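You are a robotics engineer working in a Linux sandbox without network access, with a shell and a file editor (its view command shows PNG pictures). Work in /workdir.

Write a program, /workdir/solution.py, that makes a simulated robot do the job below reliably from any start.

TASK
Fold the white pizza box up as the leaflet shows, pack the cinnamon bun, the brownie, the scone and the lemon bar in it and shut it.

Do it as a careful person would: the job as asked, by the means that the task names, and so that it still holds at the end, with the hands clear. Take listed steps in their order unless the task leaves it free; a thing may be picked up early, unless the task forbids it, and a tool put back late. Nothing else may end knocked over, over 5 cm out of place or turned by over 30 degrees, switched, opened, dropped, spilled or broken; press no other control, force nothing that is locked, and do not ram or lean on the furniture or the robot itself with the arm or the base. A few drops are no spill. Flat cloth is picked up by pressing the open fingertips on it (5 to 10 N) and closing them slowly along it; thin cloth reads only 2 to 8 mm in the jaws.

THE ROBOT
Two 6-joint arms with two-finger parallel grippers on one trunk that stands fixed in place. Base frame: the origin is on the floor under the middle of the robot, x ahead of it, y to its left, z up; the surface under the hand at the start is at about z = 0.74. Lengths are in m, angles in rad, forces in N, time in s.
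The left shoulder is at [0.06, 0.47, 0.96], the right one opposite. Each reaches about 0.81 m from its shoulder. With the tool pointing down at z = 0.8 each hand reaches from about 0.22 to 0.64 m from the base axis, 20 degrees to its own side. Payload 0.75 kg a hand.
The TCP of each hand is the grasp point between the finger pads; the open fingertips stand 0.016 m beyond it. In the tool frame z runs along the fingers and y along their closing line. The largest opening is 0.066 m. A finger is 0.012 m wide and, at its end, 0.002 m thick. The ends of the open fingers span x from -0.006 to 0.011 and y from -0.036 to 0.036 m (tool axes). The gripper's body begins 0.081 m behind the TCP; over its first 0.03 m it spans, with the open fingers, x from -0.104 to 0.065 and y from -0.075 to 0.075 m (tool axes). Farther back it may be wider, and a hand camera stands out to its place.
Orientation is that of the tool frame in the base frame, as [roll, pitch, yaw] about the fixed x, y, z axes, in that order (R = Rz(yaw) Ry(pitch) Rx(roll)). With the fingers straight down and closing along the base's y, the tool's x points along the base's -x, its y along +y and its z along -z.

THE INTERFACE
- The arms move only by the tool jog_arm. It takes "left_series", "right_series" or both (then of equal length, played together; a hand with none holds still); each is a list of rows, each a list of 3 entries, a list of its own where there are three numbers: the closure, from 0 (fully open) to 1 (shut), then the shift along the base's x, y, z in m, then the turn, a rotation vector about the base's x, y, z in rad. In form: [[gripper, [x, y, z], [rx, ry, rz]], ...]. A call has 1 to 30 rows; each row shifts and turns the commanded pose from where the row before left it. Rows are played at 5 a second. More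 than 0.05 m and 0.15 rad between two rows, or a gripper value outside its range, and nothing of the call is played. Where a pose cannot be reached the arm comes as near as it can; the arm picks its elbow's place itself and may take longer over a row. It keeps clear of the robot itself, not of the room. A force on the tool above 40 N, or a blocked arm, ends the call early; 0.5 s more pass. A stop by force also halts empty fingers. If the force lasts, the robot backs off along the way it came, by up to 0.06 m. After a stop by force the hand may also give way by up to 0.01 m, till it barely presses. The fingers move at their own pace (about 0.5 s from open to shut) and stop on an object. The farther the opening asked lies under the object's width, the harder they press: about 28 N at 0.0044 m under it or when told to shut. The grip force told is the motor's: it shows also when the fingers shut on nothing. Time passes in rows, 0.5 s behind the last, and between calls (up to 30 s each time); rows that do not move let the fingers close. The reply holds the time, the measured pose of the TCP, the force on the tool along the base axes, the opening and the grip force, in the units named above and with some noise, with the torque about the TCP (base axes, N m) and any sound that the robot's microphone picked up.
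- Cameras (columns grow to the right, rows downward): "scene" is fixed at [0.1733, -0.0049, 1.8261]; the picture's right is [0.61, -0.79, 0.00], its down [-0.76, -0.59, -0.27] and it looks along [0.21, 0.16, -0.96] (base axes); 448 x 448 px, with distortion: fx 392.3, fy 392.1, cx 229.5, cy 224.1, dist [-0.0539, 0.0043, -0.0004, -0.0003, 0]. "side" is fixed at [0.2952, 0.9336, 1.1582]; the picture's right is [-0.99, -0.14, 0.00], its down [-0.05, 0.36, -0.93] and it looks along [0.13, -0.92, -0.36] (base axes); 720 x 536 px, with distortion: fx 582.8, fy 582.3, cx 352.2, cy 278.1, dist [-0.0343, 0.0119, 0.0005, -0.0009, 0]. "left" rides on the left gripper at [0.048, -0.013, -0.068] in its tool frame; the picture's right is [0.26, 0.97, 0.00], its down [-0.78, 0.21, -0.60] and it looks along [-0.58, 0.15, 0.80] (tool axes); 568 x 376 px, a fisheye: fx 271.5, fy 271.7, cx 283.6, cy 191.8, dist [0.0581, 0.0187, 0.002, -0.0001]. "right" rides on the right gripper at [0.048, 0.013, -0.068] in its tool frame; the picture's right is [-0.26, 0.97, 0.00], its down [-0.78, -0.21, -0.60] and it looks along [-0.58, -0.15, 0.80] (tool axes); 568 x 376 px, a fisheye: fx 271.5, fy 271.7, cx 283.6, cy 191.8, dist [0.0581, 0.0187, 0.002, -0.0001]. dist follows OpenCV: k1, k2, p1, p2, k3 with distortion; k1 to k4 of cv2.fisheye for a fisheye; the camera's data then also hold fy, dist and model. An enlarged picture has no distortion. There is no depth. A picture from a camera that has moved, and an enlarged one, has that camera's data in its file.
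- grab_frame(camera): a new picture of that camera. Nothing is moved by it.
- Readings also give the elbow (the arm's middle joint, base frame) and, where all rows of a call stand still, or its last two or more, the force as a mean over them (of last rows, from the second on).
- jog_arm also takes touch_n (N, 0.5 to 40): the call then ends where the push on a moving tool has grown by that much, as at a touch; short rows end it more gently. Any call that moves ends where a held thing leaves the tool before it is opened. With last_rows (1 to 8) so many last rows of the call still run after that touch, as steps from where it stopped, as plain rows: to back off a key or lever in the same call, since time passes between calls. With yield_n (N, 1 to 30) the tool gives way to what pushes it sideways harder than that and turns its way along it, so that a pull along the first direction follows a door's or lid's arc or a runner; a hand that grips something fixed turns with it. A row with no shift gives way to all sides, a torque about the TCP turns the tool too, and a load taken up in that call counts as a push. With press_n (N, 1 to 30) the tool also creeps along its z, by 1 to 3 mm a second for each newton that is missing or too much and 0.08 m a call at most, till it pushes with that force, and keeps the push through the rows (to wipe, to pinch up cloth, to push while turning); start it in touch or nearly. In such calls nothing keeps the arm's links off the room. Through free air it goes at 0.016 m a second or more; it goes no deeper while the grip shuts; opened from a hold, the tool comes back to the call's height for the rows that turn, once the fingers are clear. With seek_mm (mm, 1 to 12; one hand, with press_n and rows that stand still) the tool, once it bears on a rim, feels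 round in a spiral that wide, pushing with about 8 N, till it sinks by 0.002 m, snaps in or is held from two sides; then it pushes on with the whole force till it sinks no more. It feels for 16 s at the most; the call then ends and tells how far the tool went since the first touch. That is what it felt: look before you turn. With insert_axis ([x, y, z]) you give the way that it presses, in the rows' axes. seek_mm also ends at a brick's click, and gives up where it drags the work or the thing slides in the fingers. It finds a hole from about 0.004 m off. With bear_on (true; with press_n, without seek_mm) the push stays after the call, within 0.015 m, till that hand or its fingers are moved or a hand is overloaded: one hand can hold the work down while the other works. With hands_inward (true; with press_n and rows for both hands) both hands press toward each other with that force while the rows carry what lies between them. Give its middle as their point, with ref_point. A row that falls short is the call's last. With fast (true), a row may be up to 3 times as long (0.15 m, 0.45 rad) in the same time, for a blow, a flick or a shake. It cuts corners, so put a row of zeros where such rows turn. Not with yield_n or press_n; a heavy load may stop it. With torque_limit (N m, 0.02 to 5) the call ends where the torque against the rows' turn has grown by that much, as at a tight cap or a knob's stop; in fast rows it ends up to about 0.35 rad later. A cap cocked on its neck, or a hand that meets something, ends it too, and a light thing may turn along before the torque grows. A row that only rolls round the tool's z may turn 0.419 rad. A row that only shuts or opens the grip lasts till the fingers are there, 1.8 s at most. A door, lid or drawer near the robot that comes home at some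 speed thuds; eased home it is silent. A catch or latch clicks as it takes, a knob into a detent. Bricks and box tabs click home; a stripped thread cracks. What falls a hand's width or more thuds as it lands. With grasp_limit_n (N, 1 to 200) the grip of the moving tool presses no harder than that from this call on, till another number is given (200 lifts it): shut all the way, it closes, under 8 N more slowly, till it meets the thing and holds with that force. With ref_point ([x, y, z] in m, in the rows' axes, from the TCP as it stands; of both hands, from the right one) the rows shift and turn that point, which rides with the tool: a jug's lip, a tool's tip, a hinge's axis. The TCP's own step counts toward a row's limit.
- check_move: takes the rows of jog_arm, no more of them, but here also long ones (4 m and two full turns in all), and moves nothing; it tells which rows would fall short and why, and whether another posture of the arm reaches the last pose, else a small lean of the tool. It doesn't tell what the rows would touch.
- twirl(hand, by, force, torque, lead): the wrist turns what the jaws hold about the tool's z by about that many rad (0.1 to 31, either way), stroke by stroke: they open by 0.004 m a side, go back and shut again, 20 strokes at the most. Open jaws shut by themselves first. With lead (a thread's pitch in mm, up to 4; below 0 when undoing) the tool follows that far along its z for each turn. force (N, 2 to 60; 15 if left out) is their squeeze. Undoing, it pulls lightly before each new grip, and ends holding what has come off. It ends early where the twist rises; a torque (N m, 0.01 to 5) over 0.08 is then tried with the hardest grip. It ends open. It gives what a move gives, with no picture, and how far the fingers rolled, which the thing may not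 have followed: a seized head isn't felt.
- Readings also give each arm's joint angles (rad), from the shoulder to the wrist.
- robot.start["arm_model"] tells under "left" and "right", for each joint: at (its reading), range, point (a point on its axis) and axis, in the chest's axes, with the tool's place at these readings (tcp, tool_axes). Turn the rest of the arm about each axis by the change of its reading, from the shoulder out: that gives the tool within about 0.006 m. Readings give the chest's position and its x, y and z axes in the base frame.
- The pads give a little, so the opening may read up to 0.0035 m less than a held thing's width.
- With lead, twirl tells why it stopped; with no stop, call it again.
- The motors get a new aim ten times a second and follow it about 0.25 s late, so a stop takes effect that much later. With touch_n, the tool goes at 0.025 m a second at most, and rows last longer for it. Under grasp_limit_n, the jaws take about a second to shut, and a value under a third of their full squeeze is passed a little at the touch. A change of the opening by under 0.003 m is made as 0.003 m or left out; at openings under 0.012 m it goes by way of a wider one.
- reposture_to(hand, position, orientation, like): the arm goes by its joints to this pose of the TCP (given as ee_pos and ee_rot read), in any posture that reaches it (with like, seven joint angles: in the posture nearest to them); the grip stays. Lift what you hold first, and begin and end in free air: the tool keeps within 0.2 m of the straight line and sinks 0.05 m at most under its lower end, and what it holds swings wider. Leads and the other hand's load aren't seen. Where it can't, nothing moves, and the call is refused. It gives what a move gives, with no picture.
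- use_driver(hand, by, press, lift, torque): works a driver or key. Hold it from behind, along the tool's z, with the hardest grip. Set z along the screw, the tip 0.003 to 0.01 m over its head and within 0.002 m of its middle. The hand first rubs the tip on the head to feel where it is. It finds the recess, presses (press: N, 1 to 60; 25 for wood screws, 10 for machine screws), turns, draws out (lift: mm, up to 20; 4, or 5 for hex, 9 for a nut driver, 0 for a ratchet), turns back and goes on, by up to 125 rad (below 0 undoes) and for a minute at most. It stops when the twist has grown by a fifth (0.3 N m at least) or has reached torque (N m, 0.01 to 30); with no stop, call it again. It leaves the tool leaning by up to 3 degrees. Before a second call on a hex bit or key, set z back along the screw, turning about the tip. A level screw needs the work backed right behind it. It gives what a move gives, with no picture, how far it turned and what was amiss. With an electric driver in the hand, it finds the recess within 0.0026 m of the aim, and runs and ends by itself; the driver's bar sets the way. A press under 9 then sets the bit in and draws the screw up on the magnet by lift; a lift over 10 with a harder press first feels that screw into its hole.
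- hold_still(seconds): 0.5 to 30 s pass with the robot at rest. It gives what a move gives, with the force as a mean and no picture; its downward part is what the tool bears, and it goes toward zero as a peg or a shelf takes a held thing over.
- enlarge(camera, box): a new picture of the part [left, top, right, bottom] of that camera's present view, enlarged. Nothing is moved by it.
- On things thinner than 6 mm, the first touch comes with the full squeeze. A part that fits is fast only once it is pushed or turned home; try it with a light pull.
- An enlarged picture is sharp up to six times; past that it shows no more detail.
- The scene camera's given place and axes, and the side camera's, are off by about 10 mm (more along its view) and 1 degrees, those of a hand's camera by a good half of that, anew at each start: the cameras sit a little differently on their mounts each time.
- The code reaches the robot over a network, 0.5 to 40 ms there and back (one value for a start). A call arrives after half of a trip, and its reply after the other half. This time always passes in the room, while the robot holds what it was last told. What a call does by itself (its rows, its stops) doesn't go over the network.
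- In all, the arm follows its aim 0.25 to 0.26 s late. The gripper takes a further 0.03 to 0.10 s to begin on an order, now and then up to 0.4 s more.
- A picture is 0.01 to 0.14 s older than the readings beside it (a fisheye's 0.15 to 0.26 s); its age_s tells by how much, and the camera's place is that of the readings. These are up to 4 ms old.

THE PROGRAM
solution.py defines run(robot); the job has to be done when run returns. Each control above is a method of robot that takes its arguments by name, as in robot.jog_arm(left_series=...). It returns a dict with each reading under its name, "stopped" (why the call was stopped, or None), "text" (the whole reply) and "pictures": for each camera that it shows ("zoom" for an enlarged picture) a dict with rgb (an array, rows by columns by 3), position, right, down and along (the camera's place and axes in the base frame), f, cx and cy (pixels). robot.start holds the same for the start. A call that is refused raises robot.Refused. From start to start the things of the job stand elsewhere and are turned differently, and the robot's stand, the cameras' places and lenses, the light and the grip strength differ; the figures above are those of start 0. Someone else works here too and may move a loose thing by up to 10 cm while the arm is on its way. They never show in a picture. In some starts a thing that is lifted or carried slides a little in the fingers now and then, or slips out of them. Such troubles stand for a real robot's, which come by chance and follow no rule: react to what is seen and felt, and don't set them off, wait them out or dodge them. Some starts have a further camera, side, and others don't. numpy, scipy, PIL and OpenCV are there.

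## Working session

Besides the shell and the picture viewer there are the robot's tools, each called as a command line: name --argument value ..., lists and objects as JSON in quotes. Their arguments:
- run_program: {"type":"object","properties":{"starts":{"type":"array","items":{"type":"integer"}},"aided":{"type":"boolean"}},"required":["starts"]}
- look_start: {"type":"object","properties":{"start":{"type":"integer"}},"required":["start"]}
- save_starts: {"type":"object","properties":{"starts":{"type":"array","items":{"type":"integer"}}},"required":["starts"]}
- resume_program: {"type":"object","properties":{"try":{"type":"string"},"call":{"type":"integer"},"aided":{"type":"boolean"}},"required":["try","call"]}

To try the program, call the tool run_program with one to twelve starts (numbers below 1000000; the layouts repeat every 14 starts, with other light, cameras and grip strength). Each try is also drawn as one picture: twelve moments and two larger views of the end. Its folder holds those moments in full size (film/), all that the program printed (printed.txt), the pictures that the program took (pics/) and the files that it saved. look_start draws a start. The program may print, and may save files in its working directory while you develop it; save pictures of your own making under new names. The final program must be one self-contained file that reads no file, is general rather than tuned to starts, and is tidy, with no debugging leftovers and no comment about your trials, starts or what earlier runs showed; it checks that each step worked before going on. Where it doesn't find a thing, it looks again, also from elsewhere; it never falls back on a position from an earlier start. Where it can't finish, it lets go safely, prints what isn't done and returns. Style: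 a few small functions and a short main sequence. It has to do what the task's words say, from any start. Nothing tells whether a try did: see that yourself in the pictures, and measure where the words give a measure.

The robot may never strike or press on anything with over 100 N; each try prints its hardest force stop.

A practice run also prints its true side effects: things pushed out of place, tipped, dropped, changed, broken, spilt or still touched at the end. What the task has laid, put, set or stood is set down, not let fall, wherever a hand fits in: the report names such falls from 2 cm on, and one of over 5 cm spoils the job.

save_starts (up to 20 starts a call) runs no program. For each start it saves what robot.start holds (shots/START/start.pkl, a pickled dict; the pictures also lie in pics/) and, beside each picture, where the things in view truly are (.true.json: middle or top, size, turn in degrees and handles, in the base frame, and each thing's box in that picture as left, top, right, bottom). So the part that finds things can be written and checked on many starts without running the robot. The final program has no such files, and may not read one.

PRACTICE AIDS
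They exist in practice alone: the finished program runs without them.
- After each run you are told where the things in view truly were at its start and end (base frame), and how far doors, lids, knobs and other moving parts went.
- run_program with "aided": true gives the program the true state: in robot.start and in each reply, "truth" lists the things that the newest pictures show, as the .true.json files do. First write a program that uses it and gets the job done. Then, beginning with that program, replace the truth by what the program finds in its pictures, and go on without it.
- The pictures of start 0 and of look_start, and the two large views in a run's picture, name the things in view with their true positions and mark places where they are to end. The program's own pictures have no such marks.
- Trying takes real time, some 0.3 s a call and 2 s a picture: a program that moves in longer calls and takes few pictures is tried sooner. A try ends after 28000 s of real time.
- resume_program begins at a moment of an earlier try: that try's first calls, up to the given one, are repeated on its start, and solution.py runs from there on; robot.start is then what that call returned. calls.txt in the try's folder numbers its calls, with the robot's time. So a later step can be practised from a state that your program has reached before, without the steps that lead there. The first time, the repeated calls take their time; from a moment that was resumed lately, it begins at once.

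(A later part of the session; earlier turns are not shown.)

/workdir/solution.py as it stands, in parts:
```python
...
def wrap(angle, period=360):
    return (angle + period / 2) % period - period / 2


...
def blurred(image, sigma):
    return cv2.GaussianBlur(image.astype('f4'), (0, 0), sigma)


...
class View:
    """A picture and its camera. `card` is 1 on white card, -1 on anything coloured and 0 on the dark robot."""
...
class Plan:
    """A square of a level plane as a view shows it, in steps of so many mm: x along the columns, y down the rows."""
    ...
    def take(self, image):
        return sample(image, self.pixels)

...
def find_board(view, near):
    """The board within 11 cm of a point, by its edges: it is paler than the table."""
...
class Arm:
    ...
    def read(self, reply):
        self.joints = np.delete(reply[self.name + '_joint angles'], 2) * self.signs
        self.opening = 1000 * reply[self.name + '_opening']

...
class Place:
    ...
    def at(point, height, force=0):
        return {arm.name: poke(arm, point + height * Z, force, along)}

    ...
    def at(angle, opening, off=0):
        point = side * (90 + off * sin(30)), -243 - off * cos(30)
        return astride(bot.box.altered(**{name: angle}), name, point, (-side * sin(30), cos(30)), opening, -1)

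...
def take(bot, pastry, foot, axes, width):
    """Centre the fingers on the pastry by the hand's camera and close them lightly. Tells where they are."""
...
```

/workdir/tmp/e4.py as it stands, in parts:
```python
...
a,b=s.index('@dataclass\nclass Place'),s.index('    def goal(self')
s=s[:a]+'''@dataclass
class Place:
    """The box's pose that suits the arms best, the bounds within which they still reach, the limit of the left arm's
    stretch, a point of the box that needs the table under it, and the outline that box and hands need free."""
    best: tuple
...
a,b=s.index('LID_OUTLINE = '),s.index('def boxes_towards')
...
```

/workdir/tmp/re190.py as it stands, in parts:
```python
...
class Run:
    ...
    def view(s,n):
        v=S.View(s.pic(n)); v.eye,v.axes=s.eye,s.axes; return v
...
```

View /workdir/tmp/ends_102.png

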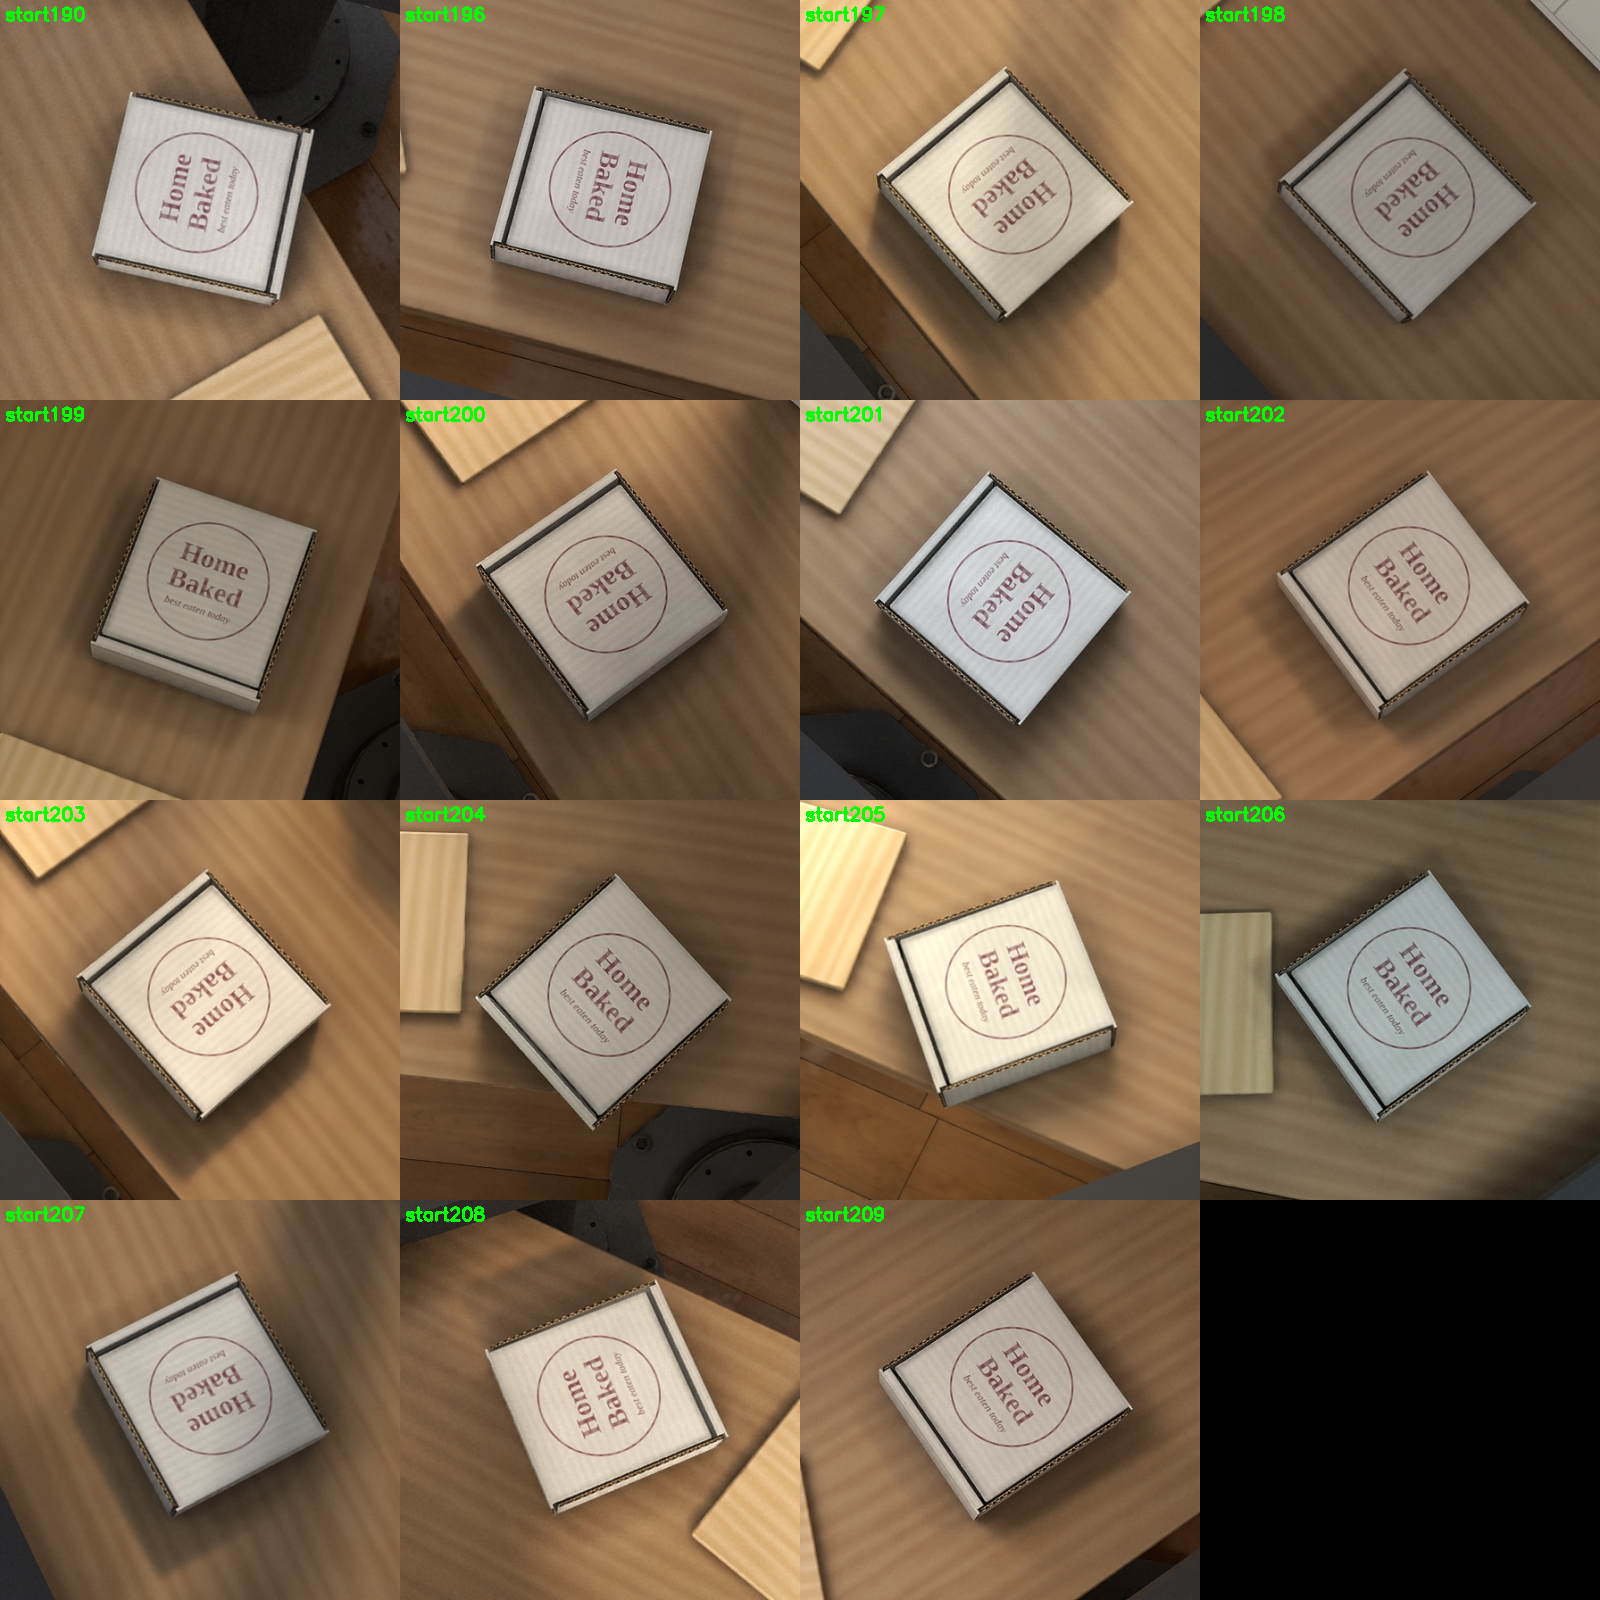

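View /workdir/runs/102_start206/film.png

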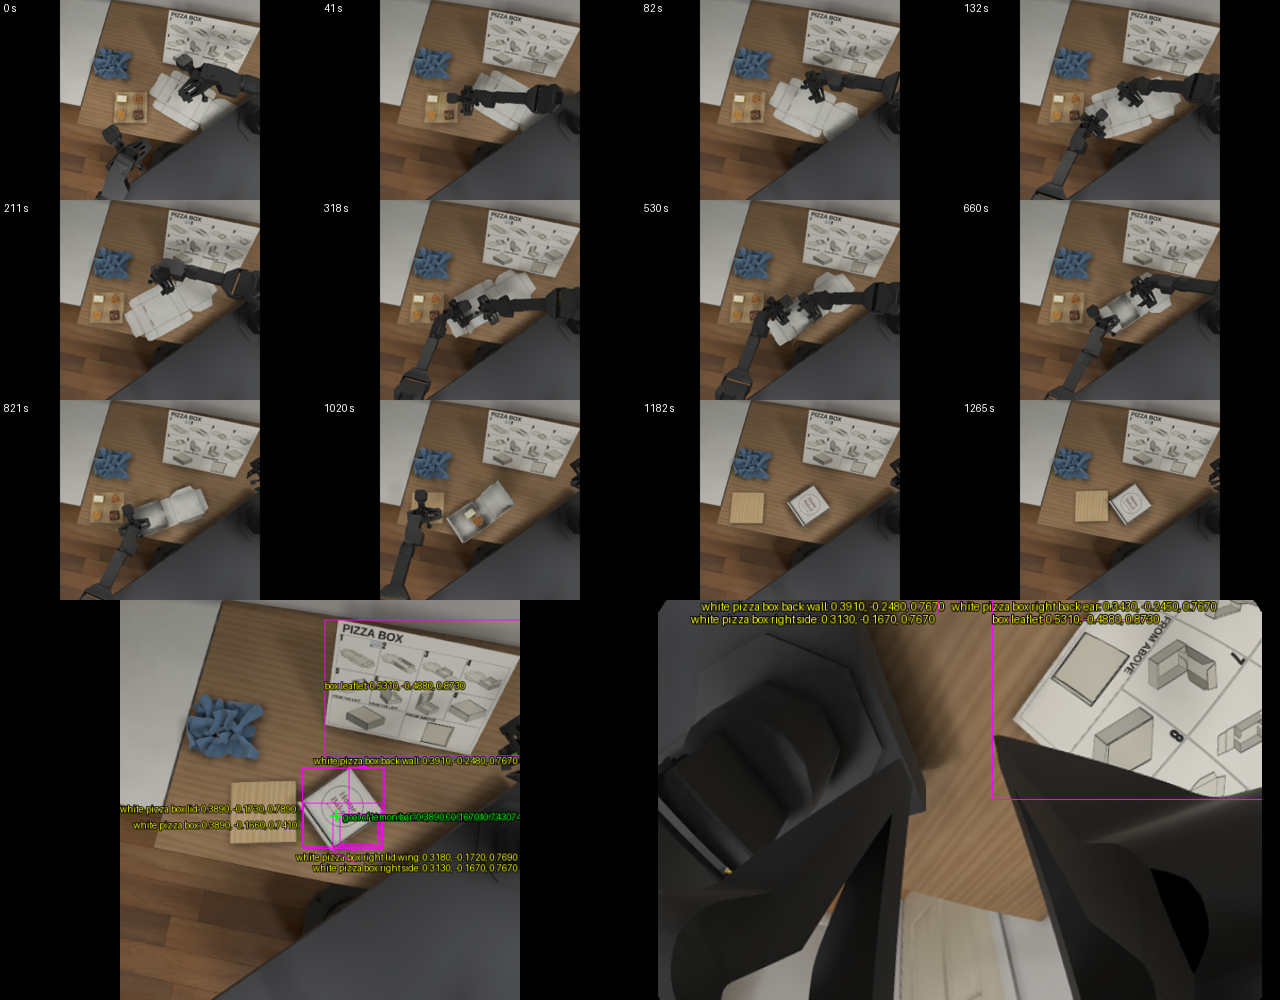

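```bash
cd /workdir && ls runs/102_start205/film | head -20 | tr '\n' ' '; echo; python3 - <<'E'
import glob,cv2,numpy as np,os
ims=[]
for d in sorted(glob.glob('runs/10[12]_*')):
    fs=sorted(glob.glob(d+'/film/*.png')); a=cv2.imread(fs[0]); same=[f for f in fs if cv2.imread(f).shape==a.shape]
    b=cv2.imread(same[11] if len(same)>11 else same[-1])
    g=lambda i:cv2.cvtColor(i,cv2.COLOR_BGR2GRAY).astype('f4')
    A,B=g(a),g(b); B*=np.median(A)/np.median(B)
    im=np.clip(np.dstack([B,B,A])*1.3,0,255).astype('u1'); im=cv2.resize(im,(400,400),interpolation=cv2.INTER_AREA)
    cv2.putText(im,os.path.basename(d)[4:],(5,20),0,0.6,(0,255,0),2); ims.append(im)
while len(ims)%4: ims.append(ims[0]*0)
cv2.imwrite('tmp/diff_102.png',np.vstack([np.hstack(ims[k:k+4]) for k in range(0,len(ims),4)]))
E
echo "--- tidy"; python3 -m pyflakes solution.py 2>&1 | head; grep -nE "open\(|pickle|imwrite|imread|truth|import os|np\.(load|save)|TODO|debug|start ?[0-9]+|trial" solution.py; grep -n "print(" solution.py; grep -nE "^(import|from) " solution.py; grep -n "#" solution.py | grep -v "\-\-\-\-" ; sed -n 1,14p solution.py; wc -l solution.py; cat runs/10[12]_*/printed.txt | sort | uniq -c
```

```text
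00_0s.png 01_30s.png 02_70s.png 03_123s.png 04_171s.png 05_252s.png 06_316s.png 07_438s.png 08_603s.png 09_754s.png 10_883s.png 11_1021s.png 
--- tidy
python3.13: No module named pyflakes
1780:            print(f'Could not {what} yet.')
1782:            print(f'Could not {what}: {trouble}.')
1793:            print('Not done:', '; '.join(what for what, *_ in JOB[done:]))
1795:    print('The box is folded, packed and shut.')
6:import re
7:from contextlib import suppress
8:from dataclasses import dataclass, field, replace
9:from functools import partial
11:import cv2
12:import numpy as np
13:from numpy.linalg import norm
14:from scipy.optimize import differential_evolution, least_squares
15:from scipy.spatial.transform import Rotation
18:BOARD, BOARD_HALF = 10.0, 88.0  # thickness and half width of the board that the pastries lie on
450:JOINT_FRICTION = np.array([3, 14, 11, 4, 3, 7]) * 1e-3  # rad by which a joint trails
451:JOINT_STIFFNESS = np.array([80, 220, 200, 65, 100, 30]) * 1e3  # N mm per rad
452:JOINT_SAG = np.array([0, 2.7, 2.5, 15, 11, 0]) * 1e-6  # rad per N mm of the arm's own weight
705:SHOTS = {  # fingertips in the blank's frame, lean towards X and Y, direction of the closing line
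"""Fold the pizza box, pack the four pastries and shut the lid.

Lengths are in mm and forces in N. Angles are in degrees, except joint angles and rotation vectors.
In the box's own frame X runs across the tray, Y towards its front wall and Z up from the table.
"""
import re
from contextlib import suppress
from dataclasses import dataclass, field, replace
from functools import partial

import cv2
import numpy as np
from numpy.linalg import norm
from scipy.optimize import differential_evolution, least_squares
1795 solution.py
      1 Could not crease the near wing yet.
      1 Could not pack the cinnamon bun: the cinnamon bun is not under the hand.
      1 Could not pack the lemon bar: the lemon bar is not under the hand.
      2 Could not put the board back: the fingers have slipped onto the board.
     15 The box is folded, packed and shut.grep: warning: stray \ before -
grep: warning: stray \ before -
grep: warning: stray \ before -
```

View /workdir/tmp/diff_102.png

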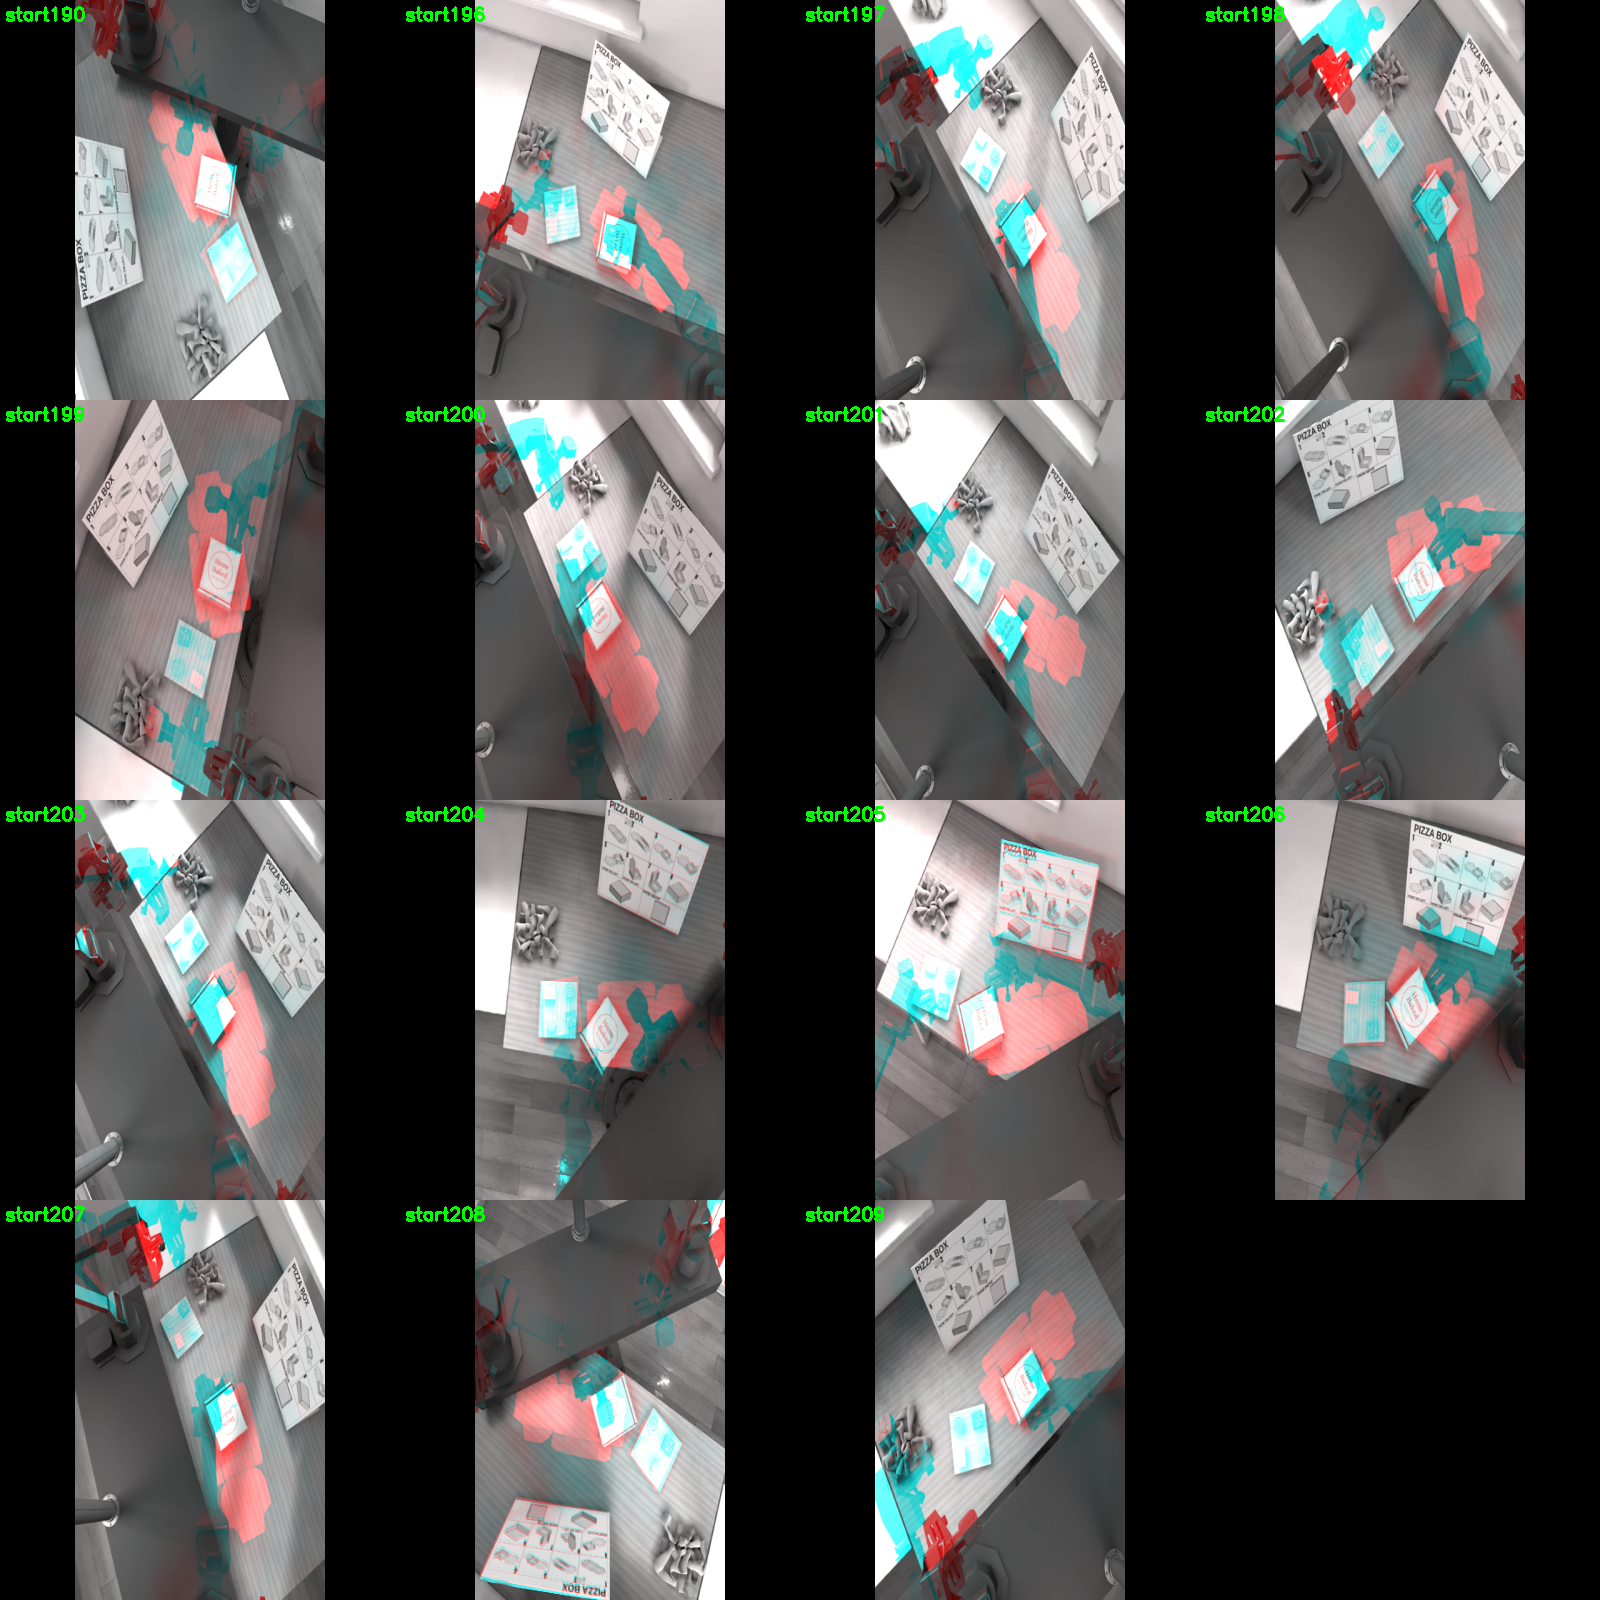

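```bash
cd /workdir && cat > tmp/nudge.py <<'E'
import sys,glob,cv2,numpy as np,json
sys.path.insert(0,'/workdir/tmp'); import re190; S=re190.S
for run,leaf,board in (('101_start190',(627,-459),(583,88)),('102_start204',(627,-459),(583,88)),('102_start205',(602,-432),(568,109)),('102_start206',(531,-487),(501,16)),('102_start208',(600,-430),(533,110))):
    R=re190.Run(run); fs=sorted(glob.glob('/workdir/runs/%s/film/*.png'%run)); p=R.pic([n for n in R.names if n.endswith('scene')][0])
    views=[]
    for f in (fs[0],fs[-1]):
        im=cv2.imread(f)[...,::-1]; assert im.shape==p['rgb'].shape,(im.shape,p['rgb'].shape)
        v=S.View({**p,'rgb':im.copy()}); v.eye,v.axes=R.eye,R.axes; views.append(v)
    A,B=[S.Plan(v,[*leaf,873],130,1.0) for v in views]; a,b=[np.log(q.take(q.view.rgb[...,1])+6) for q in (A,B)]
    a,b=[i-S.blurred(i,8) for i in (a,b)]
    m=cv2.matchTemplate(b,a[45:-45,45:-45],cv2.TM_CCOEFF_NORMED); _,s,_,at=cv2.minMaxLoc(m)
    b0,b1=[S.find_board(v,np.array([*board,0.])).pose for v in views]
    print(run,'leaflet shift mm',np.hypot(at[0]-45,at[1]-45).round(),'score %.2f'%s,'| board shift mm',np.hypot(*(b1-b0)[:2]).round(),'turn',S.wrap(b1[2]-b0[2],90).round())
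E
python3 tmp/nudge.py; md5sum solution.py
```

```text
c7c2cbb240931dfffa0b77dac108289b  solution.pyTraceback (most recent call last):
  File "/workdir/tmp/nudge.py", line 7, in <module>
    im=cv2.imread(f)[...,::-1]; assert im.shape==p['rgb'].shape,(im.shape,p['rgb'].shape)
                                       ^^^^^^^^^^^^^^^^^^^^^^^^
AssertionError: ((400, 640, 3), (448, 448, 3))
```

```bash
cd /workdir && md5sum solution.py tmp/solution_101.py && wc -l solution.py && python3 -c "import ast,sys; t=ast.parse(open('solution.py').read()); print([n.name for n in t.body if isinstance(n,ast.FunctionDef) and n.name=='run'])" && grep -nE "\bopen\(|pickle|imwrite|np\.load|np\.save|truth" solution.py | head
```

```text
c7c2cbb240931dfffa0b77dac108289b  solution.py
c7c2cbb240931dfffa0b77dac108289b  tmp/solution_101.py
1795 solution.py
['run']
```

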